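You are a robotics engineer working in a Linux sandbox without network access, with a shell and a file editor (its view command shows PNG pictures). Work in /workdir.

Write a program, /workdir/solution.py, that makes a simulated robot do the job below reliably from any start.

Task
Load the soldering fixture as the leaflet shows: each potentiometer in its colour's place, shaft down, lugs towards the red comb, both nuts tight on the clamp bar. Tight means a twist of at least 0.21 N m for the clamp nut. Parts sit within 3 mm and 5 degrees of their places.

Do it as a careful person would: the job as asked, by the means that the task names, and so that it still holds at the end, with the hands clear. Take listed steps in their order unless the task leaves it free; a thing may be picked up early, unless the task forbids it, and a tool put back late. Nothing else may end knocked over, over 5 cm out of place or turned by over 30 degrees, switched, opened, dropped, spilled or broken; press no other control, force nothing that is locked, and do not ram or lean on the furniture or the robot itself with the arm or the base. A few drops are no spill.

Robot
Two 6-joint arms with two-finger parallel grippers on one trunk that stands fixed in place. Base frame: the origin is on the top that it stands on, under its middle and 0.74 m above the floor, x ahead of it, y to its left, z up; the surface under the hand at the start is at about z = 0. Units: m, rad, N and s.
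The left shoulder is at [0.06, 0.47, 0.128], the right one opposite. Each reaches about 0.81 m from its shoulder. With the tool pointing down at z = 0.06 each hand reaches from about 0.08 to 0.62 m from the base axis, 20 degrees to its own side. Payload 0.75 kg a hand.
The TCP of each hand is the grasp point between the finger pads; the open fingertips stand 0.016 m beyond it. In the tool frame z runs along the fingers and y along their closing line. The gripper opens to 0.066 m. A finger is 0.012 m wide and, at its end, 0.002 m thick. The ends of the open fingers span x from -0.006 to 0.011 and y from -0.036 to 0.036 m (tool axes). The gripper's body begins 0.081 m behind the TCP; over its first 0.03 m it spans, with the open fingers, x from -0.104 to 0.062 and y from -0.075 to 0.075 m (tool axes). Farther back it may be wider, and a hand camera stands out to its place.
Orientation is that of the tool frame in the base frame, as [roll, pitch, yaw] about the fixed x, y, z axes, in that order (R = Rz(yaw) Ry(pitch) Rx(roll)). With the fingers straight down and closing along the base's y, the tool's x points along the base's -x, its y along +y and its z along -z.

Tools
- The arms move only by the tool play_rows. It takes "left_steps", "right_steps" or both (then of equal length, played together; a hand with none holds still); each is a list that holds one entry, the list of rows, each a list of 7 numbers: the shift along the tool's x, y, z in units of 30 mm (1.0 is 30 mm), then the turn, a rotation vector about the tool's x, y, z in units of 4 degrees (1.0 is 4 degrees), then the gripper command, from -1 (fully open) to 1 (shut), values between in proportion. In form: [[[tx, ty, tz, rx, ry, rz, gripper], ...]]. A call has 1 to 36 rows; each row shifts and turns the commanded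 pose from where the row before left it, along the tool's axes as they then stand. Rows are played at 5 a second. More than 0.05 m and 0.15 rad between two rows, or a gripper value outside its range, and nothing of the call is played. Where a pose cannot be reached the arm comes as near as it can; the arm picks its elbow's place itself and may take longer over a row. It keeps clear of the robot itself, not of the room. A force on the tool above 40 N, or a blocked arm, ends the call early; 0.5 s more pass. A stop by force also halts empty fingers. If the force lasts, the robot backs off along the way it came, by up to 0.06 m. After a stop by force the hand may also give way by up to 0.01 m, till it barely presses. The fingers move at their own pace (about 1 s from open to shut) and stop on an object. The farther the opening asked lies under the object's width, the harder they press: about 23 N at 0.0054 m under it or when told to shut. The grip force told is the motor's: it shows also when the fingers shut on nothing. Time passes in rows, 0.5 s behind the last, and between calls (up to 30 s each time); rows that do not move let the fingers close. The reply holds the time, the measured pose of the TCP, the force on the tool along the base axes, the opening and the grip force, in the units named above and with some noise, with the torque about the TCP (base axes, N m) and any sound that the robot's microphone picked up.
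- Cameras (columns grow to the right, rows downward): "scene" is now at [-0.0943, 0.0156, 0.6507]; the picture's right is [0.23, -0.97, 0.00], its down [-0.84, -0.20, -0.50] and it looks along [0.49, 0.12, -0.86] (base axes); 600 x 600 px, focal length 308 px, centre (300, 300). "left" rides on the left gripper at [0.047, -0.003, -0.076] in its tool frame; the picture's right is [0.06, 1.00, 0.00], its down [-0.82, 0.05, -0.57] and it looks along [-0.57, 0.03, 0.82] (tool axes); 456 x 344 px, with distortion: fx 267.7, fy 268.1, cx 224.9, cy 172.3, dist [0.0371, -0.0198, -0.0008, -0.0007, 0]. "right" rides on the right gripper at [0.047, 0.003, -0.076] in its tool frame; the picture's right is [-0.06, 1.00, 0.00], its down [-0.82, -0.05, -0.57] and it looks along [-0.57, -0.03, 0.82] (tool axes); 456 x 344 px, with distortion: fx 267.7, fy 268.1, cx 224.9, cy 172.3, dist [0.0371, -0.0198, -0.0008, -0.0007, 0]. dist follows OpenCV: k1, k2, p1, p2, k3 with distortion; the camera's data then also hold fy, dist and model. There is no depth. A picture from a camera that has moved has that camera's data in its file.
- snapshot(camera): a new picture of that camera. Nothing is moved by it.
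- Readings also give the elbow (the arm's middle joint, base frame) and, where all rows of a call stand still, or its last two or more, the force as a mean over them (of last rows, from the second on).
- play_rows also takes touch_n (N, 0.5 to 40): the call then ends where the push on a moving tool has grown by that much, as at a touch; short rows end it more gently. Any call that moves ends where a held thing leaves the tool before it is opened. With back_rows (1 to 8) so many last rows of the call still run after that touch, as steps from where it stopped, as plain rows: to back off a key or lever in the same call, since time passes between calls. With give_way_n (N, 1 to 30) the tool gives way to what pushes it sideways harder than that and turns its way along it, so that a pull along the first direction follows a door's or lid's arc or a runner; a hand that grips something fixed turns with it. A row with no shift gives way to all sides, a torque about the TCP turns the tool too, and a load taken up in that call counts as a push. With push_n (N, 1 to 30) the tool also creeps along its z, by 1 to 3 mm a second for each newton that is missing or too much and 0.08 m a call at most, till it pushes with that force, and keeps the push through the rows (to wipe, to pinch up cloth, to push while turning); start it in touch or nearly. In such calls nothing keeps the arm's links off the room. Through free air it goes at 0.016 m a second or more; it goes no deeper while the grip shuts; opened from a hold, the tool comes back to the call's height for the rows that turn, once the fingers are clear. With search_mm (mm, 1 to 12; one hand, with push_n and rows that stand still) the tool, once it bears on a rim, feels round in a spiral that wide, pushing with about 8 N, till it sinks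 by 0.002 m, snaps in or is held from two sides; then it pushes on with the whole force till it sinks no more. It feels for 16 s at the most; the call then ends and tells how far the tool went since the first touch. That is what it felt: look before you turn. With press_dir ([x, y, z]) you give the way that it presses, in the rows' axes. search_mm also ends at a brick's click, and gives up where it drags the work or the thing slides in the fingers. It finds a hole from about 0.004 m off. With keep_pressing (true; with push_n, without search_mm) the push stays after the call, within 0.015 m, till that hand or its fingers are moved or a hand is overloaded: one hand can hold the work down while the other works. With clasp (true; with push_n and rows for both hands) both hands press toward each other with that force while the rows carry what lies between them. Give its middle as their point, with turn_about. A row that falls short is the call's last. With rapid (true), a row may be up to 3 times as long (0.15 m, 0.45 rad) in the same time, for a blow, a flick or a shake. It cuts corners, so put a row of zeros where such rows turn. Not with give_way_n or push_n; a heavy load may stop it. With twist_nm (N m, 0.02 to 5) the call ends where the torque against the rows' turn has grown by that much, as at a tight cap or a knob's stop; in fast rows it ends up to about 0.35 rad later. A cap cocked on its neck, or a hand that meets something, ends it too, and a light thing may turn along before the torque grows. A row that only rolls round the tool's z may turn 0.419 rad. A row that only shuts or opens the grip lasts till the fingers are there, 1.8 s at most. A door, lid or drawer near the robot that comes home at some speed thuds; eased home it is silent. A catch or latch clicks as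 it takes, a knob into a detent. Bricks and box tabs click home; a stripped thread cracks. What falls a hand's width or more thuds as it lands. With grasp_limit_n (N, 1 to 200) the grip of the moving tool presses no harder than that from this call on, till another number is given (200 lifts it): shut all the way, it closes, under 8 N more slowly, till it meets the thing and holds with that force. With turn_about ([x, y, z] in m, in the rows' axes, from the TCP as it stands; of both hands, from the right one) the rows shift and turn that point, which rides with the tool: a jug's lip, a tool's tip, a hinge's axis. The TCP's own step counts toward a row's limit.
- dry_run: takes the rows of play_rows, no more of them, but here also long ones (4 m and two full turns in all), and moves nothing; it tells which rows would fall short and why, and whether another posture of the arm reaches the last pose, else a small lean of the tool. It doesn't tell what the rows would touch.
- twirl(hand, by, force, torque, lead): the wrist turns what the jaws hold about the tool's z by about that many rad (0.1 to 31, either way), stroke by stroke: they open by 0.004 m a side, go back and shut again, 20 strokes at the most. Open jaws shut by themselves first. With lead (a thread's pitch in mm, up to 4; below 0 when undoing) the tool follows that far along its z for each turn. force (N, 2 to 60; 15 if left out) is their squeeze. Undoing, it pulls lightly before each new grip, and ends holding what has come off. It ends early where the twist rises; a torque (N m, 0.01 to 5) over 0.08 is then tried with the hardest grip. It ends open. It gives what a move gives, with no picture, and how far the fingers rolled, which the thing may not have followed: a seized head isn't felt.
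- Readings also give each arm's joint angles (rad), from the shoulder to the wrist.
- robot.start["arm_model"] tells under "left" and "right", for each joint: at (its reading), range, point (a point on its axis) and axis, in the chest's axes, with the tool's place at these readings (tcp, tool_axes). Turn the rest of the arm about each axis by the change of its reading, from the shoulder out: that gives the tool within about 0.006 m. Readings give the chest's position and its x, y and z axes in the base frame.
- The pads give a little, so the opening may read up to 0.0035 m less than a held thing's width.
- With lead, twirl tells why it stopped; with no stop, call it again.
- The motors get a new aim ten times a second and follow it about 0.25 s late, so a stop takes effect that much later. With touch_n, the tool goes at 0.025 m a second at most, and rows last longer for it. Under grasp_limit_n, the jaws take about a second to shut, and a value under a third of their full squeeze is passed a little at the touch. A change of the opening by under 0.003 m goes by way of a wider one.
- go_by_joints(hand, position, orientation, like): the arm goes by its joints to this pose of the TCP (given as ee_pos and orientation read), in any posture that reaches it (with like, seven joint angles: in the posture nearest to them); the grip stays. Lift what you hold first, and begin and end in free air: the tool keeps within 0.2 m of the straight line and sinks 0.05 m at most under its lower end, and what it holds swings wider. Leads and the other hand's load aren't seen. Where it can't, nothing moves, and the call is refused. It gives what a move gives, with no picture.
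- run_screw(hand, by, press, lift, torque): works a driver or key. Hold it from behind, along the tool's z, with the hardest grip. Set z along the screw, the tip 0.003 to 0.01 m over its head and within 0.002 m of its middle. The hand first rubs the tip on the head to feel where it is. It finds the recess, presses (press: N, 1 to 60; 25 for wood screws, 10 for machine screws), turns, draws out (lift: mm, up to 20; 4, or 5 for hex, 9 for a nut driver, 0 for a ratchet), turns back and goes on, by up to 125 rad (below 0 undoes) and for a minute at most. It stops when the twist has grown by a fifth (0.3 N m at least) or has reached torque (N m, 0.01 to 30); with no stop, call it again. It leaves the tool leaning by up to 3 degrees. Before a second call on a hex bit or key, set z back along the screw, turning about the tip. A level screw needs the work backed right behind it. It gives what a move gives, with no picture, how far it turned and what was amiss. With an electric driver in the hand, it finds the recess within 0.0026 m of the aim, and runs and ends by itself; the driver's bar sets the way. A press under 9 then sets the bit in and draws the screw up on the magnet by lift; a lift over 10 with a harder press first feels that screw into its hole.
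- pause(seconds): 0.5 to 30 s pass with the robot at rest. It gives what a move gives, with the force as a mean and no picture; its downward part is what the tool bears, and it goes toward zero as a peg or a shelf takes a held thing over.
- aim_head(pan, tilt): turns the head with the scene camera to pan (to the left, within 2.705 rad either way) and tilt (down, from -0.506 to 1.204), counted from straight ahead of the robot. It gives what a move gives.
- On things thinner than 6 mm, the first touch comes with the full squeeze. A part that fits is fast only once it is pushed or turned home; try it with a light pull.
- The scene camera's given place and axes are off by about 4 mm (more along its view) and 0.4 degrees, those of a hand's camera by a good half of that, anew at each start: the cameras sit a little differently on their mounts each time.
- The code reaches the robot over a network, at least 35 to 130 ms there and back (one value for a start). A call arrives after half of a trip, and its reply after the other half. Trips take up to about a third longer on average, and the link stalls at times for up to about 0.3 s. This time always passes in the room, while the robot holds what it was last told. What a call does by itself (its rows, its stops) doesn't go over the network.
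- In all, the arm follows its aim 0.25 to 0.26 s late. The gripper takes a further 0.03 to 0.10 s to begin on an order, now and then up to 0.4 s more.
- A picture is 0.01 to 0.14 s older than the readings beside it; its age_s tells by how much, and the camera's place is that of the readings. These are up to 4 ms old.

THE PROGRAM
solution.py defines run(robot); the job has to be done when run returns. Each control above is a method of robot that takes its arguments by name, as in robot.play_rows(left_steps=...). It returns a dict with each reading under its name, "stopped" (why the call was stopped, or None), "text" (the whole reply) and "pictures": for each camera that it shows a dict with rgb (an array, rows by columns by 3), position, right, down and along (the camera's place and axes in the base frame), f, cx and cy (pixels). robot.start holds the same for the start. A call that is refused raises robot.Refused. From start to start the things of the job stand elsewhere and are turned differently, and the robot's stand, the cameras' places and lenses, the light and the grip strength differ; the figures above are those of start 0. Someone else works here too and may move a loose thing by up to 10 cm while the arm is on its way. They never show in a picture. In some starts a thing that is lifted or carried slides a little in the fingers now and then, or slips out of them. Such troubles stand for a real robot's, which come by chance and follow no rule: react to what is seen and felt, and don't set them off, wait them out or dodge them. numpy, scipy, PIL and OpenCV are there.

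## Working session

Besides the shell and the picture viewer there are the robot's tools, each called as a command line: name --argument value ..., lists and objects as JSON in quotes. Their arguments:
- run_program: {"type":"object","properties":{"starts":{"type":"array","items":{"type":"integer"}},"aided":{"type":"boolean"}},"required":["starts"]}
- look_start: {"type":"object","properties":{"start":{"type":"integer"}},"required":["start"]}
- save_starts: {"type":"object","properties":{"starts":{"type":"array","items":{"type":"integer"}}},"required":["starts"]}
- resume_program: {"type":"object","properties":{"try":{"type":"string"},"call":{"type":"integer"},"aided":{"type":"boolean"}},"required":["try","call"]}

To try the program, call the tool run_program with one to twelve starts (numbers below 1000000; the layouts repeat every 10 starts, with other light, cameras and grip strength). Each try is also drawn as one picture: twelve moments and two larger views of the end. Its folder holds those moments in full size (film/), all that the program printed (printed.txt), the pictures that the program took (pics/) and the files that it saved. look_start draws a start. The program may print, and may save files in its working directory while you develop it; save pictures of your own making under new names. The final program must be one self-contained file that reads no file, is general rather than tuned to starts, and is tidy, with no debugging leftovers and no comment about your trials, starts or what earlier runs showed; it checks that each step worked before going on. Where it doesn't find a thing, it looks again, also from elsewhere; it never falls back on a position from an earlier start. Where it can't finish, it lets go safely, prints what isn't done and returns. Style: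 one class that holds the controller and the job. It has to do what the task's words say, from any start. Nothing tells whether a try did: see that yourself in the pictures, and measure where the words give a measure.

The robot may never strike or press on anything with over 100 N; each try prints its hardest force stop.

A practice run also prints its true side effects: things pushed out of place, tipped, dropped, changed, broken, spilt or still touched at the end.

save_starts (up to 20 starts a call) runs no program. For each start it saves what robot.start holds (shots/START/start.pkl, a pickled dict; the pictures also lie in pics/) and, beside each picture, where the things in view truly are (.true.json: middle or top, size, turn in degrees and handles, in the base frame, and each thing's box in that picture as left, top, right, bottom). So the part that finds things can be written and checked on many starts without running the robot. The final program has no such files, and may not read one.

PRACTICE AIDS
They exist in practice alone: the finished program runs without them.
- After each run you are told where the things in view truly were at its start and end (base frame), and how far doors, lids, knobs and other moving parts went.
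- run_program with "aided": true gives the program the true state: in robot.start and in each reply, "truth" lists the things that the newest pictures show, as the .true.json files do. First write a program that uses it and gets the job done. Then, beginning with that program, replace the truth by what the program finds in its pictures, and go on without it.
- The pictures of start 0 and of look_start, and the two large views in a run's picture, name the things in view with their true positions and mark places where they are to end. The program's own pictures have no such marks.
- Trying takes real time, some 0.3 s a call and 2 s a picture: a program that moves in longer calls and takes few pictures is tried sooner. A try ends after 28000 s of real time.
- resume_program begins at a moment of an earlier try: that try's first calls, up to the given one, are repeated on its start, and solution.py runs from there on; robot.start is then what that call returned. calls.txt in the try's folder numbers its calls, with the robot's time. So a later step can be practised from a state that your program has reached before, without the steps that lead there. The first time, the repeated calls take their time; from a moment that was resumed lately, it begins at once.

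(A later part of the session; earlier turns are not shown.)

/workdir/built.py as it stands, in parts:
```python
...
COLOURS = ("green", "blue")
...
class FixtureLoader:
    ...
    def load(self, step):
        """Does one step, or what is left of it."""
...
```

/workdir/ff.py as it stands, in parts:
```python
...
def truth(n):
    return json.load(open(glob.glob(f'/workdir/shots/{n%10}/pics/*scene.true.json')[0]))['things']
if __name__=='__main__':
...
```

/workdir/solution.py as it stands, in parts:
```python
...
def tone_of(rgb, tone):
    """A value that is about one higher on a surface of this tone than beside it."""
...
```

```bash
cd /workdir; cat > wb.py <<'E'
import os,cv2,glob,numpy as np
from solution import *
def bal(p):
    rgb=cv2.GaussianBlur(cv2.imread(p)[...,::-1].astype(np.float32),(0,0),0.5)
    s=rgb[::4,::4].reshape(-1,3)
    g=np.median(s[(s.min(axis=1)>0.65*s.max(axis=1))&(s[:,1]>=np.median(s))],axis=0)
    return rgb*(140/g),g
if __name__=='__main__':
  for st in range(81,91):
    d=f'runs/052_start{st}/pics/';sc=sorted(x for x in os.listdir(d) if 'scene.png' in x)
    rgb,g=bal(d+sc[min(4,len(sc)-1)]);t=tone_of(rgb,'blue');print(st,g.round(),'table tone',np.median(t[350:420,200:400]).round(2),np.median(rgb[350:420,200:400].reshape(-1,3),axis=0).round())
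  d='runs/052_start90/pics/';rgb,g=bal(d+'227_scene.png');t=tone_of(rgb,'blue')
  m=cv2.morphologyEx(np.uint8(t>0.26),cv2.MORPH_CLOSE,np.ones((2,2)));n,lab,stt,c=cv2.connectedComponentsWithStats(m)
  for k in range(1,n):
    if stt[k,4]>=5 and 100<c[k,0]<480 and 190<c[k,1]<400: print(c[k].round(),stt[k,4],t[lab==k].max().round(2),t[lab==k].mean().round(2),np.sum(t[lab==k]>0.45))
  im=np.vstack([np.uint8(rgb.clip(0,255))[...,::-1][200:380,120:480],cv2.applyColorMap(np.uint8(np.clip(t*300,0,255)),cv2.COLORMAP_JET)[200:380,120:480]])
  cv2.imwrite('tmp.jpg',cv2.resize(im,None,fx=3,fy=3,interpolation=cv2.INTER_NEAREST))
E
python wb.py
```

```text
81 [170. 182. 177.] table tone 0.05 [124. 127. 130.]
82 [141. 149. 150.] table tone 0.08 [102. 107. 112.]
83 [152. 148. 143.] table tone 0.06 [121. 124. 127.]
84 [154. 168. 169.] table tone 0.06 [89. 93. 94.]
85 [169. 169. 156.] table tone 0.06 [104. 108. 110.]
86 [175. 173. 164.] table tone 0.04 [95. 97. 99.]
87 [136. 134. 132.] table tone 0.07 [92. 95. 99.]
88 [180. 186. 179.] table tone 0.05 [104. 108. 109.]
89 [140. 143. 142.] table tone 0.04 [104. 106. 109.]
90 [122. 145. 161.] table tone 0.05 [131. 135. 138.]
[345. 208.] 5 0.19 0.16 0
[358. 210.] 5 0.24 0.19 0
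[225. 219.] 40 1.24 0.51 19
[150. 234.] 48 1.0 0.49 24
[227. 235.] 15 0.43 0.22 0
[274. 245.] 13 0.55 0.23 2
[232. 251.] 52 1.28 0.48 21
[290. 252.] 6 0.19 0.12 0
[296. 249.] 9 0.35 0.19 0
[292. 266.] 189 0.43 0.19 0
[294. 257.] 6 0.28 0.09 0
[126. 264.] 17 0.45 0.23 1
[479. 317.] 1399 0.65 0.29 36
[237. 268.] 5 0.23 0.17 0
[262. 272.] 8 0.29 0.21 0
[269. 274.] 5 0.24 0.2 0
[346. 280.] 21 0.4 0.1 0
[280. 276.] 5 0.23 0.17 0
[291. 278.] 5 0.26 0.18 0
[299. 279.] 9 0.32 0.21 0
[308. 281.] 5 0.21 0.2 0
[322. 283.] 8 0.31 0.2 0
[332. 286.] 10 0.26 0.18 0
[264. 304.] 114 0.4 0.16 0
[114. 298.] 6 0.16 0.14 0
[232. 314.] 47 1.18 0.45 22
[180. 315.] 9 0.39 0.18 0
[329. 316.] 26 0.32 0.15 0
[159. 349.] 47 0.11 0.02 0
[144. 367.] 5 0.02 0.01 0
[134. 373.] 9 0.06 0.02 0
[116. 397.] 56 0.29 0.04 0
[302. 382.] 7 0.16 0.14 0
[314. 383.] 6 0.22 0.18 0
[300. 398.] 45 0.54 0.22 3
```

View /workdir/tmp.jpg

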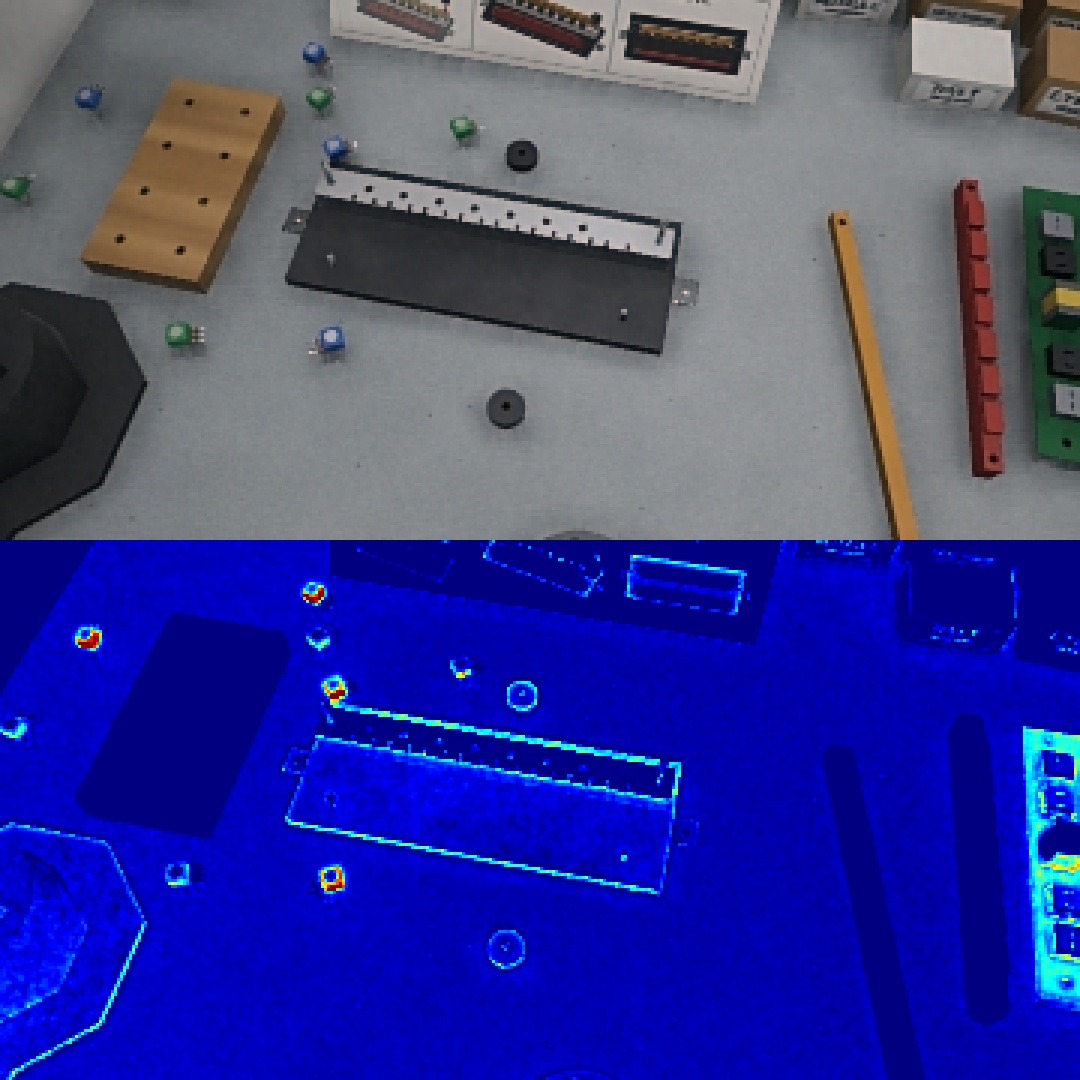

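```bash
cd /workdir; cat > wb2.py <<'E'
exec(open('wb.py').read().split("if __name__")[0])
import json
rows={'green':[[],[]],'blue':[[],[]]}
def chroma(rgb,c):
    r,g,b=rgb[...,0],rgb[...,1],rgb[...,2]
    return b-np.maximum(r,g) if c=='blue' else g-np.maximum(r,b)
for d in sorted(glob.glob('shots/*')):
    p=glob.glob(d+'/pics/*scene.png')[0];tr=json.load(open(p.replace('.png','.true.json')));cam=json.load(open(p.replace('.png','.json')))
    things=tr if isinstance(tr,list) else tr.get('things',tr)
    if d.endswith('100'): print(things[3] if isinstance(things,list) else list(things.items())[:2])
    rgb,g=bal(p)
    for c in COLOURS:
        t=tone_of(rgb,c);ch=chroma(rgb,c)
        for th in things:
            if th['name'].startswith(c+' pot'):
                l,tp,r,b=map(int,th['box']);rows[c][0].append((t[tp:b+1,l:r+1].max(),ch[tp:b+1,l:r+1].max(),int(d[-3:])))
for c in COLOURS:
    a=np.array(rows[c][0]);print(c,len(a),np.percentile(a[:,0],[0,1,3,10,50]).round(2),np.percentile(a[:,1],[0,1,3,10,50]).round(1))
E
python wb2.py
```

```text
Traceback (most recent call last):
  File "/workdir/wb2.py", line 16, in <module>
    l,tp,r,b=map(int,th['box']);rows[c][0].append((t[tp:b+1,l:r+1].max(),ch[tp:b+1,l:r+1].max(),int(d[-3:])))
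                                                                                                ~~~^^^^^^^^
ValueError: invalid literal for int() with base 10: 's/0'
```

```bash
cd /workdir; cat src/35_plan.py; sed -n 1,215p src/50_handle.py
```

```text
    # ------------------------------------------------------------------ keeping clear

    def reach(self, hand, pose):
        """Joint angles for this tool pose, or None if there are none that work well."""
        q = self.joints_for(hand, pose)
        return q if q is not None and np.all((self.POSTURES[:, 0] < q) & (q < self.POSTURES[:, 1])) else None

    def radius(self, hand, pose):
        return np.linalg.norm((pose[:3, 3] - self.arms[hand].shoulder)[:2])

    def whim(self, pose):
        """A cost for tool poses like those of this step's setbacks, and a random one, so that another way gets tried."""
        alike = sum(np.linalg.norm((pose - other)[:2, 3]) < 0.04 and np.sum(pose[:3, :3] * other[:3, :3]) > 2.87
                    for other in self.setbacks)
        return 2 * alike + self.random.random() * min(len(self.setbacks), 4)

    def load_of(self, hand):
        return next((name for name, thing in self.things.items() if thing.hand == hand), None)

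    def scenery(self):
        """(pose, bulk) of the walls, of what stands along them, and of the leaflet with the space behind it."""
        bench, leaflet = (self.pose(name) if name in self.things else shift(z=-2) for name in ("plate", "leaflet"))
        return [(bench, self.WALLS_BULK), (bench, self.CLUTTER_BULK), (leaflet, self.LEAFLET_BULK)]

    def room(self, hand, skip=()):
        """What this arm must not meet: the walls alone, and everything."""
        scenery = self.scenery()
        return merged(scenery[:1]), merged(scenery + self.bodies([hand, self.load_of(hand), "leaflet", *skip]))

    def gaps(self, hand, q, room, opening, load=None):
        """How clear the arm's links and the hand with its load are of the room, and how high the hand is."""
        upper_arm, forearm, gripper = self.arm_bodies(hand, q, opening)
        carried = [gripper] + ([(gripper[0] @ self.local_pose(load), self.shapes[self.things[load].kind])] if load else [])
        foot, spread = (*self.arms[hand].shoulder[:2], 0.022), np.maximum((opening - 0.04) / 2, [-0.0065] * 2 + [0] * 3)
        shy = np.linalg.norm(apply(self.links(hand, q)[-1], self.KEEP_OFF[:, :3]) - foot, axis=1) - self.KEEP_OFF[:, 3] - spread
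        return np.array([min(distance(*upper_arm, room[0]), distance(*forearm, room[1]), *shy),
                         min(distance(*body, room[1]) for body in carried),
                         min(apply(pose, body.cloud)[:, 2].min() for pose, body in carried)])

    def rows_between(self, hand, start, goal):
        """How many rows a move by the joints takes."""
        step = inverse(self.links(hand, start)[-1]) @ self.links(hand, goal)[-1]
        return max(np.linalg.norm(step[:3, 3]) / 0.04, np.linalg.norm(turn_of(step)) / 0.125, np.abs(goal - start).max() / 0.135)

    def waypoints(self, hand, start, goal, scatter):
        """Places to pass through: above both ends, farther in and out, in the open between them, and scattered about these."""
        found = []
        for q, out, up in product((start, goal), (0, 0.05, 0.12, -0.06, -0.14), (0.025, 0.07, 0.15)):
            found.append(self.reach(hand, shift(out * np.cos(q[0]), out * np.sin(q[0]), up) @ self.tool(hand, q)))
        for share, radius, height in product((0, 0.5, 1), (0.3, 0.42), (0.15, 0.27)):
            base = start[0] + share * (goal[0] - start[0])
            place = (*self.arms[hand].shoulder[:2] + radius * np.array([np.cos(base), np.sin(base)]), height)
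            if (q := self.reach(hand, tool_down(place, base))) is not None:
                found += [np.r_[q[:5], roll] for roll in {0: [start[5]], 1: [goal[5]]}.get(share, [start[5], goal[5]])]
        farthest = max(LIFTING_REACH, self.radius(hand, self.tool(hand, goal)) + MM) if self.load_of(hand) == "nest" else np.inf
        found = [q for q in found if q is not None]
        if scatter:
            found += [np.clip(q + scatter * self.random.normal(size=6), *self.POSTURES.T) for q in found + [start, goal] * 8]
        return [q for q in found if self.radius(hand, self.tool(hand, q)) < farthest]

    def route(self, hand, goal, margin, scatter):
        """The quickest chain of joint moves to a goal that keeps a margin (less near its ends), or None."""
        start, opening, room, load = self.arms[hand].q, self.arms[hand].opening, self.room(hand), self.load_of(hand)
        ends = [(self.tool(hand, q)[:3, 3], self.gaps(hand, q, room, opening, load)) for q in (start, goal)]

        def clear(q):
            place = self.tool(hand, q)[:3, 3]
            need = np.min([gaps - MM + 12 * margin * np.linalg.norm(place - end) * np.array([0.3, 1, 3]) for end, gaps in ends]
                          + [(margin, margin, 0.036 + margin)], axis=0)
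            return np.all(self.gaps(hand, q, room, opening, load) >= need)

        def passable(a, b):
            count = int(self.rows_between(hand, a, b) * 2.5) + 3
            shares = sorted((np.arange(count) + 0.5) / count, key=lambda share: share * count * 0.618 % 1)
            return all(clear(a + (b - a) * share) for share in [0.03, 0.97, *shares])

        if passable(start, goal):
            return [start, goal]
        nodes = [start, goal, *filter(clear, self.waypoints(hand, start, goal, scatter))]
        costs = np.array([[self.rows_between(hand, a, b) + 3 for b in nodes] for a in nodes])
        costs[0, 1], passed = np.inf, set()
        while (before := dijkstra(costs, indices=0, return_predecessors=True)[1])[1] >= 0:
            chain = [1]
            while chain[0]:
                chain.insert(0, before[chain[0]])
            for edge in set(zip(chain, chain[1:])) - passed:
                if not passable(nodes[edge[0]], nodes[edge[1]]):
                    costs[edge] = costs[edge[::-1]] = np.inf
                    break
                passed.add(edge)
            else:
                return [nodes[index] for index in chain]
        return None

    def travel(self, hand, pose, opening=None):
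        """Brings the tool to a pose by a clear way; an empty hand may narrow before that or widen after it."""
        arm, self.goal = self.arms[hand], pose
        if not arm.aim_known:
            self.regain_aim(hand)
        if opening and opening < arm.opening - 1.5 * MM:
            self.grip(hand, opening)
        goal = self.joints_for(hand, pose)
        chains = (self.route(hand, goal, margin * MM, scatter) for margin, scatter in ((18, 0), (9, 0.06), (4, 0.1), (4, 0.2)))
        if goal is None or not (chain := next(filter(None, chains), None)):
            raise RuntimeError(f"the {hand} arm has no clear way")
        care = 1.6 if self.load_of(hand) == "nest" else 1
        self.glide(hand, [a + (b - a) * share for a, b in zip(chain, chain[1:])
                          for share in ramp(max(care * self.rows_between(hand, a, b), 1.1))])
        if opening and opening > arm.opening + 1.5 * MM:
            self.grip(hand, opening)

    def park(self, hand):
        """Takes an arm to its side, out of the other's way and the head's view."""
        pose = tool_down((0.33, 0.42 * SIDE[hand], 0.28), 0)
        if np.abs(twist_of(inverse(self.tool(hand)) @ pose) / in_units([40, 40, 40, 20, 20, 20])).max() > 1:
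            self.travel(hand, pose)

    def park_both(self):
        for hand in ("right", "left"):
            self.park(hand)

    # ------------------------------------------------------------------ choosing how to move a part

    @staticmethod
    def other(hand):
        return "right" if hand == "left" else "left"

    def wide(self, name):
        """The opening with which the fingers pass a part's sides."""
        return (section(name, self.quarter(name))[0] if name in BARS else WIDTH[self.things[name].kind] * MM) + 11 * MM

    def strain(self, hand, tool, opening, room, rise=0.028):
        """The cost of coming down to a tool pose with the fingers this far open; infinite if that cannot be done."""
        least, gaps = np.array([5, 1, 2] if len(self.setbacks) < 2 else [0, -2, 1]) * MM, np.inf
        if lean_of(tool) > 56 * DEG or abs(tool[2, 1]) > 0.72:
            return np.inf
        for height in (0, rise):
            q = self.reach(hand, shift(z=height) @ tool)
            if q is None or np.any((gaps := np.minimum(gaps, self.gaps(hand, q, room, opening))) <= least):
                return np.inf
        tight, stretched = np.maximum(1 - gaps / (0.018, 0.005, 0.003), 0) @ (4, 5, 2), max(0.9 - q[2], 0) * 5
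        return (lean_of(tool) / 0.4) ** 2 + tight + stretched + 0.1 * abs(q[5]) + self.whim(tool)

    def holds(self, hand, name, pose, among, room, rise=0.028):
        """The cost of each grasp with which a hand can come down on a part at this pose."""
        ways = grasps(self.things[name].kind)
        costs = {k: self.strain(hand, pose @ ways[k].pose, self.wide(name), room, rise) + ways[k].cost for k in among}
        return {k: cost for k, cost in costs.items() if cost < np.inf}

    def takes(self, name, pose, rooms):
        """For each hand the cost of each grasp with which it can lift a part from this pose."""
        found = {}
        for hand in SIDE:
            spare = LIFTING_REACH - self.radius(hand, pose) if name == "nest" else 1
            among = range(len(grasps(self.things[name].kind)) if spare > 0 else 0)
            found[hand] = {k: cost + max(4 - spare / 0.005, 0)
                           for k, cost in self.holds(hand, name, pose, among, rooms[hand]).items()}
        return found

    def drag(self, name, rooms):
        """The best move that drags a bar, gripped anywhere, over the free table to where a hand can lift it; or None."""
        pose, body, others = self.pose(name), self.shapes[name], rooms["left"][1]
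        least, best = min(distance(pose, body, others) - MM, 0.012), (np.inf, None)
        grips = [(self.strain(hand, pose @ grasp.pose, self.wide(name), rooms[hand]) + grasp.cost, hand, grasp)
                 for hand, grasp in product(SIDE, bar_grasps(name, (0, *PLACES_X)))]
        grips = sorted((grip for grip in grips if grip[0] < np.inf), key=lambda grip: grip[0])
        for length, angle in product(np.arange(0.02, 0.21, 0.02), np.arange(0, 360, 15) * DEG):
            if not grips or length / 0.015 > best[0]:
                break
            way = length * unit(apply(spin(z=angle), pose[:3, 0] * (1, 1, 0)))
            if any(distance(shift(*share * way) @ pose, body, others) <= least for share in np.arange(1, 0, -0.008 / length)):
                continue
            spot = shift(*way) @ pose
            cost = min((cost for costs in self.takes(name, spot, rooms).values() for cost in costs.values()), default=np.inf)
            for _, hand, grasp in grips:
                total = cost + length / 0.015 + abs(grasp.pinch[0, 3] * np.sin(angle)) / 0.02
                tools = (shift(*share * way) @ pose @ grasp.pose for share in np.arange(1, 0, -0.02 / length))
                if total < best[0] and all(self.strain(hand, tool, self.wide(name), rooms[hand]) < np.inf for tool in tools):
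                    best = (total, Move(hand, grasp, way=way))
                    break
        return best[1]

    def elbow_room(self, skip, height):
        """A function that tells how far points on the table are from all that stands higher than this."""
        cell, corner, free = 4 * MM, np.array([-0.3, -0.6]), np.ones((320, 300), np.uint8)
        for pose, body in self.bodies([*SIDE, *skip]) + self.scenery():
            for corners in (apply(pose, box(*spans.T)) for spans in body.boxes):
                if corners[:, 2].min() < 0.05 and corners[:, 2].max() > height:
                    cv2.fillConvexPoly(free, cv2.convexHull(np.int32((corners[:, :2] - corner) / cell)), 0)
        gaps = cv2.distanceTransform(free, cv2.DIST_L2, 5).T * cell
        return lambda points: gaps[tuple(np.int32((points[..., :2] - corner) / cell).T)].T

    def spots(self, name, hand, skip=()):
        """Free poses on the table that this hand and the left one reach, the better ones first."""
        kind, room = self.things[name].kind, self.elbow_room([name, *skip], 0)
        places = np.array([(x, y, 0) for x, y in product(np.arange(0.05, 0.55, 0.012), np.arange(-0.25, 0.5, 0.012))])
        places = places[self.on_bench(places, 40)]
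        radii = np.array([np.linalg.norm((places - self.arms[each].shoulder)[:, :2], axis=1) for each in ("left", hand)])
        strain = np.maximum(np.abs(radii - 0.42) - 0.11, 0).sum(axis=0) / 0.03
        if kind not in BARS:
            strain += np.maximum(0.15 - self.elbow_room([name], 0.07)(places), 0) / 0.03
            strain += (hand == "left") * np.maximum(0.2 - places[:, 1], 0) / 0.06
        if kind == "nest":
            spare = np.minimum(LIFTING_REACH - radii[0], LOWERING_REACH - radii[1])
            strain = np.where(spare > 0, np.maximum(0.05 - spare, 0) / 0.015, np.inf)
        turns, options = [spin(x=self.quarter(name) * np.pi / 2 if name in BARS else 0)], []
        if kind in COLOURS:
            toppling = [spin(x=-115 * DEG)] * int(self.pose(name)[2, 2] < -0.5)
            turns = [turn @ shift(*-BODY) for turn in pot_rests()[:-1] + toppling]
        if kind == "nut" and self.pose(name)[2, 2] < 0.5:
            turns += [spin(x=np.pi / 2) @ spin(z=yaw * DEG) for yaw in range(0, 360, 90)]
        rests = [shift(z=-self.lowest(kind, turn)) @ turn for turn in turns]
        for rest, yaw in product(rests, np.arange(0, 360, 10 if kind in BARS else 45) * DEG):
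            outline = apply(spin(z=yaw) @ rest, self.shapes[kind].cloud[::5])
            gap = room(places[:, None] + outline).min(axis=1)
            cost = np.where(gap > 0.012, strain + np.maximum((0.03 if kind in BARS else 0.06) - gap, 0) / 0.01, np.inf)
            cost += self.random.random(len(cost))
            options += [(cost[k], shift(*places[k]) @ spin(z=yaw) @ rest) for k in np.argsort(cost)[:3] if cost[k] < np.inf]
        return [pose for _, pose in sorted(options, key=lambda option: option[0])]

    def plan(self, name, step, skip=()):
        """The next move that brings a part nearer to its seat, or None."""
        kind = self.things[name].kind
        ways = grasps(kind)
        rooms = {hand: self.room(hand, [name, *SIDE, *skip]) for hand in SIDE}
        takes = self.takes(name, self.pose(name), rooms)
        if name in BARS and not any(takes.values()):
            return self.drag(name, rooms)
        if name in BARS and self.quarter(name):
            _, hand, k = min((cost, hand, k) for hand in SIDE for k, cost in takes[hand].items())
            return Move(hand, ways[k])
        steep = [k for k, way in enumerate(ways) if lean_of(way.pose) < step.lean * DEG + 0.01 and not way.makeshift]
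        base, rise = self.pose(step.base), step.rise + 0.012
        seats = [(2 * cost + self.awkwardness(step, seat @ ways[k].pose), k, seat) for seat in step.seats
                 for k, cost in self.holds("left", name, base @ seat, steep, rooms["left"], rise).items()]
        direct = [(cost + takes["left"][k], k, seat) for cost, k, seat in seats if k in takes["left"]]
        if direct:
            _, k, seat = min(direct, key=lambda option: option[0])
            return Move("left", ways[k], seat=seat)
        stages = [{k: cost for cost, k, _ in sorted(seats, key=lambda option: -option[0])}]
        if name not in BARS:
            best = min((lean_of(ways[k].pose) for k in (*takes["left"], *takes["right"])), default=0)
            stages += [{k: 0 for k, way in enumerate(ways) if lean_of(way.pose) < best - gain * DEG} for gain in (55, 15, -180)]
        return next(filter(None, (self.stopover(name, takes, rooms, wanted, skip) for wanted in stages if seats)), None)

    def blocker(self, name, step):
        """A loose part that leaves no way for this one, or None."""
        ends = np.array([self.pose(name), self.pose(step.base) @ step.seats[0]])[:, :3, 3]
        skip = sorted(set(self.loose(*WIDTH)) - {name},
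                      key=lambda each: np.linalg.norm(ends - self.pose(each)[:3, 3], axis=1).min())
        if not self.plan(name, step, skip):
            return None
        return next((other for count, other in enumerate(skip, 1) if self.plan(name, step, skip[:count])), None)

    def stopover(self, name, takes, rooms, wanted=None, skip=()):
        """The best move of a part to a spot on the table, or None."""
        if wanted is None:
            wanted = {k: way.cost for k, way in enumerate(grasps(self.things[name].kind))}
        options = [option for hand in SIDE if takes[hand]
                   for option in islice(self.stopovers(name, hand, takes[hand], wanted, rooms, skip), 10)]
        if not options:
            return None
        _, hand, k, spot = min(options, key=lambda option: option[0])
        return Move(hand, grasps(self.things[name].kind)[k], spot=spot)

    def stopovers(self, name, hand, takes, wanted, rooms, skip):
        """Spots where a hand can leave a part so that the left one gets a wanted grasp: cost, hand, grasp, spot."""
        ways = grasps(self.things[name].kind)
        for rank, spot in enumerate(self.spots(name, hand, skip)):
            onward = [k for k in wanted if lean_of(spot @ ways[k].pose) < 56 * DEG]
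            if onward and (puts := self.holds(hand, name, spot, takes, rooms[hand])):
                if again := self.holds("left", name, spot, onward, rooms["left"]):
                    k = min(puts, key=lambda k: puts[k] + takes[k])
                    later = min(again[j] + wanted[j] for j in again) - 1.5 * np.log(len(again))
                    yield puts[k] + takes[k] + later + 0.03 * rank, hand, k, spot

    def meeting(self, name):
        """Where the other hand can take a held bar by a face nearer to its top: the bar's pose and the number of that grasp."""
        thing, quarter, ways = self.things[name], self.quarter(name), grasps(name)
        giver, taker, options = thing.hand, self.other(thing.hand), []
        rooms = {hand: self.room(hand, [name, *SIDE]) for hand in SIDE}
        turns = {1: [-1], 2: ENDS, 3: [1]}[quarter]
        for turn, x, z, yaw in product(turns, (0.2, 0.24), (0.12, 0.17), np.arange(0, 360, 30) * DEG):
            pose = frame((x, 0, z), (0, 0, yaw)) @ spin(x=(quarter + turn / 2) * np.pi / 2)
            q = self.reach(giver, self.carrying(name, pose))
            if q is None or np.any(self.gaps(giver, q, rooms[giver], self.arms[giver].opening, name) < 0.015):
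                continue
            for k, way in enumerate(ways):
                if quarter_of(-way.pose[:3, 2]) == (quarter + turn) % 4 and way.pinch[0, 3] * thing.pinch[0, 3] < 0:
                    joints = [self.reach(taker, pose @ way.pose @ shift(z=-back)) for back in (0, 0.04)]
                    if all(each is not None for each in joints):
                        cramp = sum(np.maximum(0.3 - np.abs(each[:, None] - self.POSTURES), 0).sum() for each in (q, *joints))
                        cost = 10 * cramp + way.cost + 10 * z + self.whim(pose @ way.pose)
                        options.append((cost, pose, k, q, joints))
        for _, pose, k, q, joints in sorted(options, key=lambda option: option[0]):
            other = merged(self.arm_bodies(giver, q, self.wide(name) + 0.015))
            if all(np.all(self.gaps(taker, each, room, ways[k].width + 0.02) > (0.015, least, 0.04))
                   for each in joints for room, least in ((rooms[taker], 0.015), ((other, other), 0.008))):
                return pose, k
        raise RuntimeError(f"the hands cannot meet to turn the {name} part over")

    @staticmethod
    def awkwardness(step, tool):
        """The camera best looks to the left: the other hand watches a bar's right end, and a nut gets a whole stroke."""
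        return 4 * (1 - tool[0, 0]) if step.kind == "nut" else 2.0 * (step.kind in BARS and tool[0, 0] < 0)

    # ------------------------------------------------------------------ taking and leaving a part

    def confirm(self, hand, name):
        """Checks from just above that a part still lies where it was, and refines that."""
        kind = self.things[name].kind
        self.loosen(name, in_units([0.4, 0.4, 0.2, 0.2, 0.2, 0.3]))
        views = [self.view(camera) for camera in ([hand, "scene"] if kind in BARS else [hand])]
        if self.look(views, name).get(name, 0) < 0.62:
            self.things[name].examined = False
            raise RuntimeError(f"the {kind} part has been moved")

    def shut_on(self, hand, width, loosely=False):
        self.grip(hand, 0)
        if not -4.5 < (self.arms[hand].opening - width) / MM < (7 if loosely else 1.5):
            raise RuntimeError(f"the {hand} fingers did not shut on their part")

    def clasp(self, hand, name, grasp):
        """Settles the open fingers round a part, shuts them, and notes the part as held, squared up between them."""
        kind, goal = self.things[name].kind, self.pose(name) @ grasp.pinch
        if self.settle(hand, inverse(grasp.pose) @ grasp.pinch, goal, [0.5, 0.35, 0.5, 0.7, 0.7, 0.7]) > 4.5 * MM:
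            raise RuntimeError(f"the fingers did not get round the {kind} part")
        self.shut_on(hand, grasp.width, grasp.makeshift)
        pinch = inverse(self.tool(hand)) @ goal
        squared = frame(pinch[:3, 3] * (1, 0, 1), (0, turn_of(pinch)[1], 0))
        self.put(name, kind, squared @ inverse(grasp.pinch), [0] * 6, hand)
        self.things[name].pinch = grasp.pinch
        self.loosen(name, in_units([0.7, 0.25, 0.5, 0.3, 0.8, 0.3]), grasp.pinch)

    def take(self, hand, name, grasp):
        """Comes down on a part and grips it. Returns how it lay."""
```

```bash
cd /workdir; sed -n 215,540p src/50_handle.py
```

```text
        """Comes down on a part and grips it. Returns how it lay."""
        self.handled.add(self.things[name].kind)
        self.park(self.other(hand))
        self.travel(hand, shift(z=0.028) @ self.pose(name) @ grasp.pose, self.wide(name))
        self.confirm(hand, name)
        key, pose = inverse(grasp.pose) @ grasp.pinch, self.pose(name)
        if np.linalg.norm((pose @ grasp.pinch - self.tool(hand) @ key)[:2, 3]) > 2.5 * MM:
            self.line(hand, shift(z=0.024) @ pose @ grasp.pose)
        self.line(hand, shift(z=1 * MM) @ pose @ grasp.pose)
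        if (self.tool(hand) @ key - pose @ grasp.pinch)[2, 3] > 5 * MM:
            raise RuntimeError(f"the fingers met something above the {self.things[name].kind} part")
        self.clasp(hand, name, grasp)
        return pose

    def carry_out(self, name, move):
        """Takes a part for a move and, unless it is bound for its seat, leaves it on the table again."""
        hand, kind = move.hand, self.things[name].kind
        pose = self.take(hand, name, move.grasp)
        if move.way is not None:
            self.line(hand, shift(*move.way) @ self.tool(hand), 0.006, touching=True)
            return self.release(name, shift(*(self.pose(name) - pose)[:2, 3]) @ pose)
        threaded = kind not in COLOURS and self.on_fixture(name)
        self.line(hand, shift(z=max(0.028, threaded * ((STUD_TOP + 8) * MM - self.lowest(kind, pose)))) @ self.tool(hand))
        if move.seat is None:
            self.put_down(name, self.turn_over(name) if move.spot is None else move.spot)
        if kind == "nut" and move.grasp.makeshift:
            self.things[name].examined = False

    def turn_over(self, name):
        """Passes a held bar to the other hand, a quarter turn nearer to upright. Returns a spot to set it on."""
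        giver, taker = self.things[name].hand, self.other(self.things[name].hand)
        pose, k = self.meeting(name)
        grasp = grasps(name)[k]
        self.travel(giver, self.carrying(name, pose))
        self.check_load(name, [giver, "scene"])
        self.travel(taker, self.pose(name) @ grasp.pose @ shift(z=-0.04), grasp.width + 0.02)
        self.check_load(name, [giver, taker])
        try:
            self.line(taker, self.pose(name) @ grasp.pose @ shift(z=-0.03))
            self.line(taker, self.pose(name) @ grasp.pose, 0.008)
            self.clasp(taker, name, grasp)
        finally:
            empty = self.other(self.things[name].hand)
            if self.arms[empty].grip > 0.99:
                self.grip(empty, self.arms[empty].opening + 0.026)
            self.line(empty, self.tool(empty) @ shift(z=-0.04))
            self.park(empty)
        if not (move := self.stopover(name, {taker: {k: 0}, giver: {}}, {hand: self.room(hand, [name, *SIDE]) for hand in SIDE})):
            raise RuntimeError(f"there is no free spot for the {name} part")
        return move.spot

    def carrying(self, name, pose):
        """The tool pose at which a held part has this pose."""
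        return pose @ inverse(self.local_pose(name))

    def check_load(self, name, cameras, swing=0.5):
        """Measures a held part, which may have slid or swung (degrees) in the fingers, and the things about it."""
        thing, views, held = self.things[name], [self.view(camera) for camera in cameras], self.local_pose(name)
        self.loosen(name, in_units([2 if thing.kind in BARS else 0.25, 0.05, 0.25, 0.05, swing, 0.05]), thing.pinch)
        match = self.look(views, name).get(name, 0)
        change = twist_of(inverse(held @ thing.pinch) @ self.local_pose(name) @ thing.pinch) / in_units([1.2] * 3 + [2.5] * 3)
        if match < 0.75 or (thing.kind in COLOURS and np.abs(change).max() > 1):
            before = self.belief()
            self.loosen(name, in_units([5, 0.3, 4, 0.5, 6, 0.5]), thing.pinch)
            if (wider := self.fit(views, [name], [name]).get(name, 0)) < match + (0.08 if match < 0.75 else -0.02):
                self.come_back(before)
            if max(match, wider) < self.MATCH:
                raise RuntimeError(f"the {thing.kind} part has shifted in the fingers")

    def release(self, name, pose):
        """Lets go of a part that rests at this pose and lifts the hand off it."""
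        hand, kind = self.things[name].hand, self.things[name].kind
        self.grip(hand, self.wide(name))
        self.put(name, kind, pose, [1.5, 1.5, 0.2, 0.2, 0.2, 1])
        self.line(hand, shift(z=0.028) @ self.tool(hand))

    def lower(self, name, pose):
        """Sets a held part down on what bears it at this pose. Returns how far above that it stays."""
        hand = self.things[name].hand
        for beyond in (1.2, 3, 5):
            self.line(hand, self.carrying(name, shift(z=-beyond * MM) @ pose), 0.005, touching=True)
            height = (self.pose(name) - pose)[2, 3]
            if height < 0.6 * MM or self.arms[hand].push > self.TOUCH:
                break
        return height

    def put_down(self, name, spot):
        """Sets a held part on the table."""
        hand, kind = self.things[name].hand, self.things[name].kind
        self.travel(hand, self.carrying(name, shift(z=0.03) @ spot))
        self.check_load(name, [hand, "scene"] if kind in BARS else [hand])
        self.line(hand, self.carrying(name, shift(z=5 * MM) @ spot))
        self.settle(hand, self.local_pose(name), shift(z=4 * MM) @ spot, [3, 3, 2, 0.7, 0.7, 0.7])
        if self.lower(name, spot) > 4 * MM:
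            raise RuntimeError(f"the {kind} part met something on its way down")
        self.release(name, shift(*(self.pose(name) - spot)[:2, 3]) @ spot)

    def move_aside(self, name):
        """Takes a loose part that is in the way to a free spot."""
        if name in self.unexamined():
            self.examine(name)
        rooms = {hand: self.room(hand, [name, *SIDE]) for hand in SIDE}
        move = self.stopover(name, self.takes(name, self.pose(name), rooms), rooms)
        if move := move or (name in BARS and self.drag(name, rooms)):
            self.carry_out(name, move)
        else:
            self.grab(name)

    def grab(self, name):
        """Sets aside a potentiometer that no exact grasp reaches, taken in any way that the fingers get round it."""
        kind, pose, options = self.things[name].kind, self.pose(name), []
        if kind not in COLOURS:
            raise RuntimeError(f"no hand can move the {kind} part")
        for hand, (middle, opening) in product(SIDE, ((BODY, 0.028), (BODY, 0.04), ((0, -0.005, 0.018), 0.05))):
            room, place = self.room(hand, SIDE), (*apply(pose, middle)[:2], apply(pose, BODY)[2] + 2.5 * MM)
            for heading, lean, tilt in product(range(0, 360, 15), range(-50, 51, 10), range(-30, 31, 15)):
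                tool = tool_down(place, heading * DEG, lean * DEG) @ spin(x=tilt * DEG) @ shift(-2.6 * MM, 0, -12.5 * MM)
                options.append((self.strain(hand, tool, opening, room) + 100 * opening + abs(tilt) / 10, hand, tool, opening))
        cost, hand, tool, opening = min(options, key=lambda option: option[0])
        if cost == np.inf:
            raise RuntimeError(f"no hand can get at a {kind} potentiometer")
        self.park(self.other(hand))
        self.travel(hand, shift(z=0.028) @ tool, opening)
        self.line(hand, tool, 0.008)
        self.settle(hand, np.eye(4), tool, [1, 1, 0.7, 2, 2, 2])
        self.grip(hand, 0)
        self.put(name, kind, inverse(self.tool(hand)) @ pose, [0] * 6, hand)
        self.recover()

    def set_aside(self, name):
        """Gets rid of a held part whose pose in the fingers is in doubt: feels it down onto a free spot, else where it is."""
        hand, kind = self.things[name].hand, self.things[name].kind
        self.lift(hand, max((0.1 if name in BARS else 0.078) - self.pose(name)[2, 3], 5 * MM))
        room, opening = self.room(hand), max(self.wide(name), self.arms[hand].opening + 0.011)

        def clear(tool):
            joints = [self.reach(hand, shift(z=height) @ tool) for height in (0, 0.03)]
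            return all(q is not None and np.all(self.gaps(hand, q, room, opening) > (0.01, 0.005, 0.001)) for q in joints)

        tools = sorted((self.carrying(name, spot) for spot in self.spots(name, hand)), key=lambda tool: lean_of(tool) > 45 * DEG)
        for tool in islice(filter(clear, tools), 3):
            with suppress(RuntimeError):
                self.travel(hand, shift(z=0.03) @ tool)
                break
        start = self.tool(hand)
        for depth in np.arange(0.004, self.lowest(kind, self.pose(name)) + 0.004, 0.004):
            if self.arms[hand].push < self.TOUCH:
                self.line(hand, shift(z=-depth) @ start, 0.005, touching=True)
        self.grip(hand, opening)
        self.forget(name)

    # ------------------------------------------------------------------ fitting a part

    def insert(self, name, step, seat):
        """Brings a held part over its pins or hole, dips it till it goes in and, but for a nut, lowers it to its seat."""
        cameras = ["left", "right", "scene"] if name in BARS else ["left"]
        tolerance = [0.3, 0.3, 1.2, 0.6, 0.25, 0.12] if name in BARS else [0.3, 0.3, 1.2, 0.7, 0.7, 0.7]

        def at(height, aside=(0, 0)):
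            return shift(*aside, step.rise + height * MM) @ self.pose(step.base) @ seat

        self.travel("left", self.carrying(name, at(14)))
        for attempt in range(9):
            if attempt % 3 == 0:
                if name in BARS:
                    self.face("right", apply(at(0), (STUD_X * MM * seat[0, 0], 0, 0)), 0.17, (30, 45, 60, 120, 135, 150),
                              (30, 20, 40, 50), ["plate", *BARS], anew=attempt > 0)
                self.check_load(name, cameras)
            aside = attempt // 3 * 0.8 * MM * np.array([np.cos(2.4 * attempt), np.sin(2.4 * attempt)])
            self.line("left", self.carrying(name, at(5, aside)), 0.005)
            self.check_load(name, cameras, swing=2.5 if attempt else 0.5)
            if step.kind == "nut" and np.linalg.norm(apply(inverse(self.tool("left")), self.middle(name))[:2]) > 3 * MM:
                raise RuntimeError(f"{step.label} has slid off the wrist's axis")
            self.settle("left", self.local_pose(name), at(2.5, aside), tolerance)
            dip = 4 if step.kind == "nut" else 6 if step.kind in BARS else 5
            self.line("left", self.carrying(name, at(-dip, aside)), 0.003, touching=True)
            if self.went_in(name, at(0), cameras):
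                if step.kind == "nut" or self.lower(name, self.pose(step.base) @ seat) < 6 * MM:
                    return
            self.line("left", self.carrying(name, at(10)), 0.005, touching=True)
        raise RuntimeError(f"{step.label} did not go in")

    def went_in(self, name, entry, cameras):
        """Whether a dipped part has entered: a nut its thread, a potentiometer its hole, a bar both its pins."""
        miss = (self.pose(name) - entry)[:3, 3] / MM
        if self.things[name].kind == "nut":
            return np.hypot(*miss[:2]) < 1.6 and self.catch_thread()
        if name in BARS and miss[2] < -2.6:
            self.check_load(name, cameras, swing=1.5)
            return apply(inverse(entry) @ self.pose(name), np.outer(ENDS, (STUD_X, 0, 0)) * MM)[:, 2].max() < -2.2 * MM
        return miss[2] < -2.6 and self.arms["left"].push < 1.2 * self.TOUCH

    def sits(self, name, step, seat):
        """Whether a part is on a step's seat, as far as is known."""
        error = twist_of(inverse(self.pose(step.base) @ seat) @ self.pose(name))
        return np.all(np.abs(error) < in_units([2, 2, 2.2, 4, 4, 4.3]))

    def note_seated(self, name, step, seat):
        """Notes a part as on a step's seat, within the play that it has there."""
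        spread = [0.5, 0.5, 1, 1.5, 1.5, 2] if step.kind in COLOURS else [0.4, 0.4, 0.5, 0.5, 0.15, 0.2]
        self.put(name, step.kind, self.pose(step.base) @ seat, spread)
        self.things[name].seated = self.things[name].examined = True
        step.part, step.seat = name, seat

    def unseat(self, step):
        """Notes that a step's part has to be looked at and loaded again."""
        self.things[step.part].seated = self.things[step.part].examined = step.done = False
        step.part = None

    def seat(self, name, step, seat):
        """Lets go of a part on its seat and checks how it sits."""
        self.release(name, self.pose(step.base) @ seat)
        self.note_seated(name, step, seat)
        if self.look([self.view("left")], name).get(name, 0) < self.MATCH or not self.sits(name, step, seat):
            self.unseat(step)
            raise RuntimeError(f"{step.label} does not sit right")

    # ------------------------------------------------------------------ the nuts

    def catch_thread(self):
        """Gives a nut that is pressed on its stud a first stroke, and tries it with a light pull."""
        before = self.arms["left"].aim[5]
        self.roll("left", self.STROKE / 2)
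        pressed = self.tool("left")
        self.line("left", shift(z=4.5 * MM) @ pressed, 0.003, touching=True)
        caught = (self.tool("left") - pressed)[2, 3] < 2 * MM or self.arms["left"].push < -2.5 * self.TOUCH
        if not caught:
            self.lift("left", 4 * MM)
            self.roll("left", before)
        return caught

    def note_nut(self, name, step, height):
        """Notes a nut as standing on its stud, this far above the clamp bar."""
        step.part, step.seat = name, step.seats[0]
        self.put(name, "nut", self.pose(step.base) @ step.seat @ shift(z=height), [0.4, 0.4, 1, 0.3, 0.3, 0.05])
        self.things[name].seated = True

    def start_nut(self, name, step):
        """Notes a nut as having had its first stroke."""
        step.turned = self.STROKE
        self.note_nut(name, step, step.rise - 0.002)

    def drop_nut(self, step):
        """Notes that a nut is not on its stud after all."""
        self.forget(step.part)
        step.part = None
        for each in self.todo:
            each.done &= each is not step and each.kind != "twist"

    def nut_height(self, step):
        return (inverse(self.pose(step.base) @ step.seat) @ self.pose(step.part))[2, 3]

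    def round_nut(self, step, above=0.0, heading=None):
        """The tool pose with the fingers round a nut on its stud, by default rolled as they are."""
        x, y = -self.tool("left")[:2, 0]
        centre = apply(self.pose(step.base) @ step.seat, (0, 0, self.nut_height(step) + 0.021 + above))
        return tool_down(centre, np.arctan2(y, x) if heading is None else heading)

    def visit_nut(self, step):
        """Brings the open fingers over a nut on its stud and checks that the camera sees it there."""
        self.park("right")
        self.travel("left", self.round_nut(step, 0.028, -90 * DEG), self.wide(step.part))
        self.note_nut(step.part, step, self.nut_height(step))
        if self.look([self.view("left")], step.part).get(step.part, 0) < self.MATCH:
            self.drop_nut(step)
            raise RuntimeError(f"{step.label} is not on its stud")

    def grip_nut(self, step, turn):
        """Rolls the open fingers back for a turn of so many rad, well above the clamp bar, and shuts them on the nut."""
        self.line("left", self.round_nut(step, 0.006))
        self.roll("left", -turn / 2)
        self.line("left", self.round_nut(step, 0.001), 0.005)
        if self.settle("left", np.eye(4), self.round_nut(step), [0.7, 0.7, 1.2, 1, 1, 10]) > 4 * MM:
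            raise RuntimeError(f"the fingers did not get round {step.label}")
        self.shut_on("left", WIDTH["nut"] * MM)

    def run_down(self, step):
        """Spins a nut down, stroke by stroke, till it is a turn or two above the clamp bar."""
        while step.turned < 2 * np.pi * (step.rise - 0.0026) / PITCH:
            self.grip_nut(step, self.STROKE)
            step.turned += self.STROKE
            self.roll("left", self.STROKE / 2)
            self.grip("left", self.wide(step.part))
            self.note_nut(step.part, step, self.nut_height(step) - PITCH * self.STROKE / (2 * np.pi))
        self.lift("left", 0.028)

    def feel_stroke(self):
        """Turns a gripped nut in small steps. True once the wrist feels it tight; where the nut pries the fingers
        apart, they pass on no more, and less twist will do."""
        arm = self.arms["left"]
        narrowest, most = arm.opening, 0
        for angle in np.arange(arm.aim[5] + 0.22, self.STROKE / 2, 0.22):
            self.roll("left", angle)
            narrowest, most = min(narrowest, arm.opening), max(most, arm.twist)
            pried = (arm.opening - narrowest) / MM
            if most > self.TORQUE * (0.7 if pried > 0.8 else 0.83 if pried > 0.2 else 1):
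                return True
            if narrowest < (WIDTH["nut"] - 3.3) * MM:
                break
        return False

    def tighten(self, step):
        """Turns a nut that has been run down till it is tight on the clamp bar. Returns how far the wrist rolled."""
        self.visit_nut(step)
        self.note_nut(step.part, step, 0)
        for strokes in range(7):
            self.grip_nut(step, self.STROKE)
            tight = self.feel_stroke()
            self.grip("left", self.wide(step.part))
            if tight:
                return (strokes + 0.5) * self.STROKE + self.arms["left"].aim[5]
        raise RuntimeError(f"{step.label} does not get tight")

    def tighten_both(self, nuts):
        """Tightens the nuts in turn till one stays as it is. The first tips the bar, so it is eased for the second."""
        self.tighten(nuts[0])
        self.grip_nut(nuts[0], -self.EASING)
        self.roll("left", -self.EASING / 2)
        self.grip("left", self.wide(nuts[0].part))
        for count in range(1, 8):
            self.lift("left", 0.028)
            if self.tighten(nuts[count % 2]) < 1.2 and count > 2:
                return self.lift("left", 0.028)
        raise RuntimeError("the nuts do not stay tight")
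```

```bash
cd /workdir; sed -i "s/int(d\[-3:\])/int(d.split('\/')[1])/" wb2.py; python wb2.py; python -c "import pickle;print(len(__import__('glob').glob('shots/*')))"
```

```text
{'name': 'green potentiometer', 'centre': [0.141, 0.342, 0.016], 'size': [0.016, 0.028, 0.032], 'yaw': 21.0, 'tilt': 0, 'foot_top_z': [0.0, 0.032], 'box': [196, 282, 208, 290]}
70Traceback (most recent call last):
  File "/workdir/wb2.py", line 16, in <module>
    l,tp,r,b=map(int,th['box']);rows[c][0].append((t[tp:b+1,l:r+1].max(),ch[tp:b+1,l:r+1].max(),int(d.split('/')[1])))
                     ~~^^^^^^^
KeyError: 'box'
```

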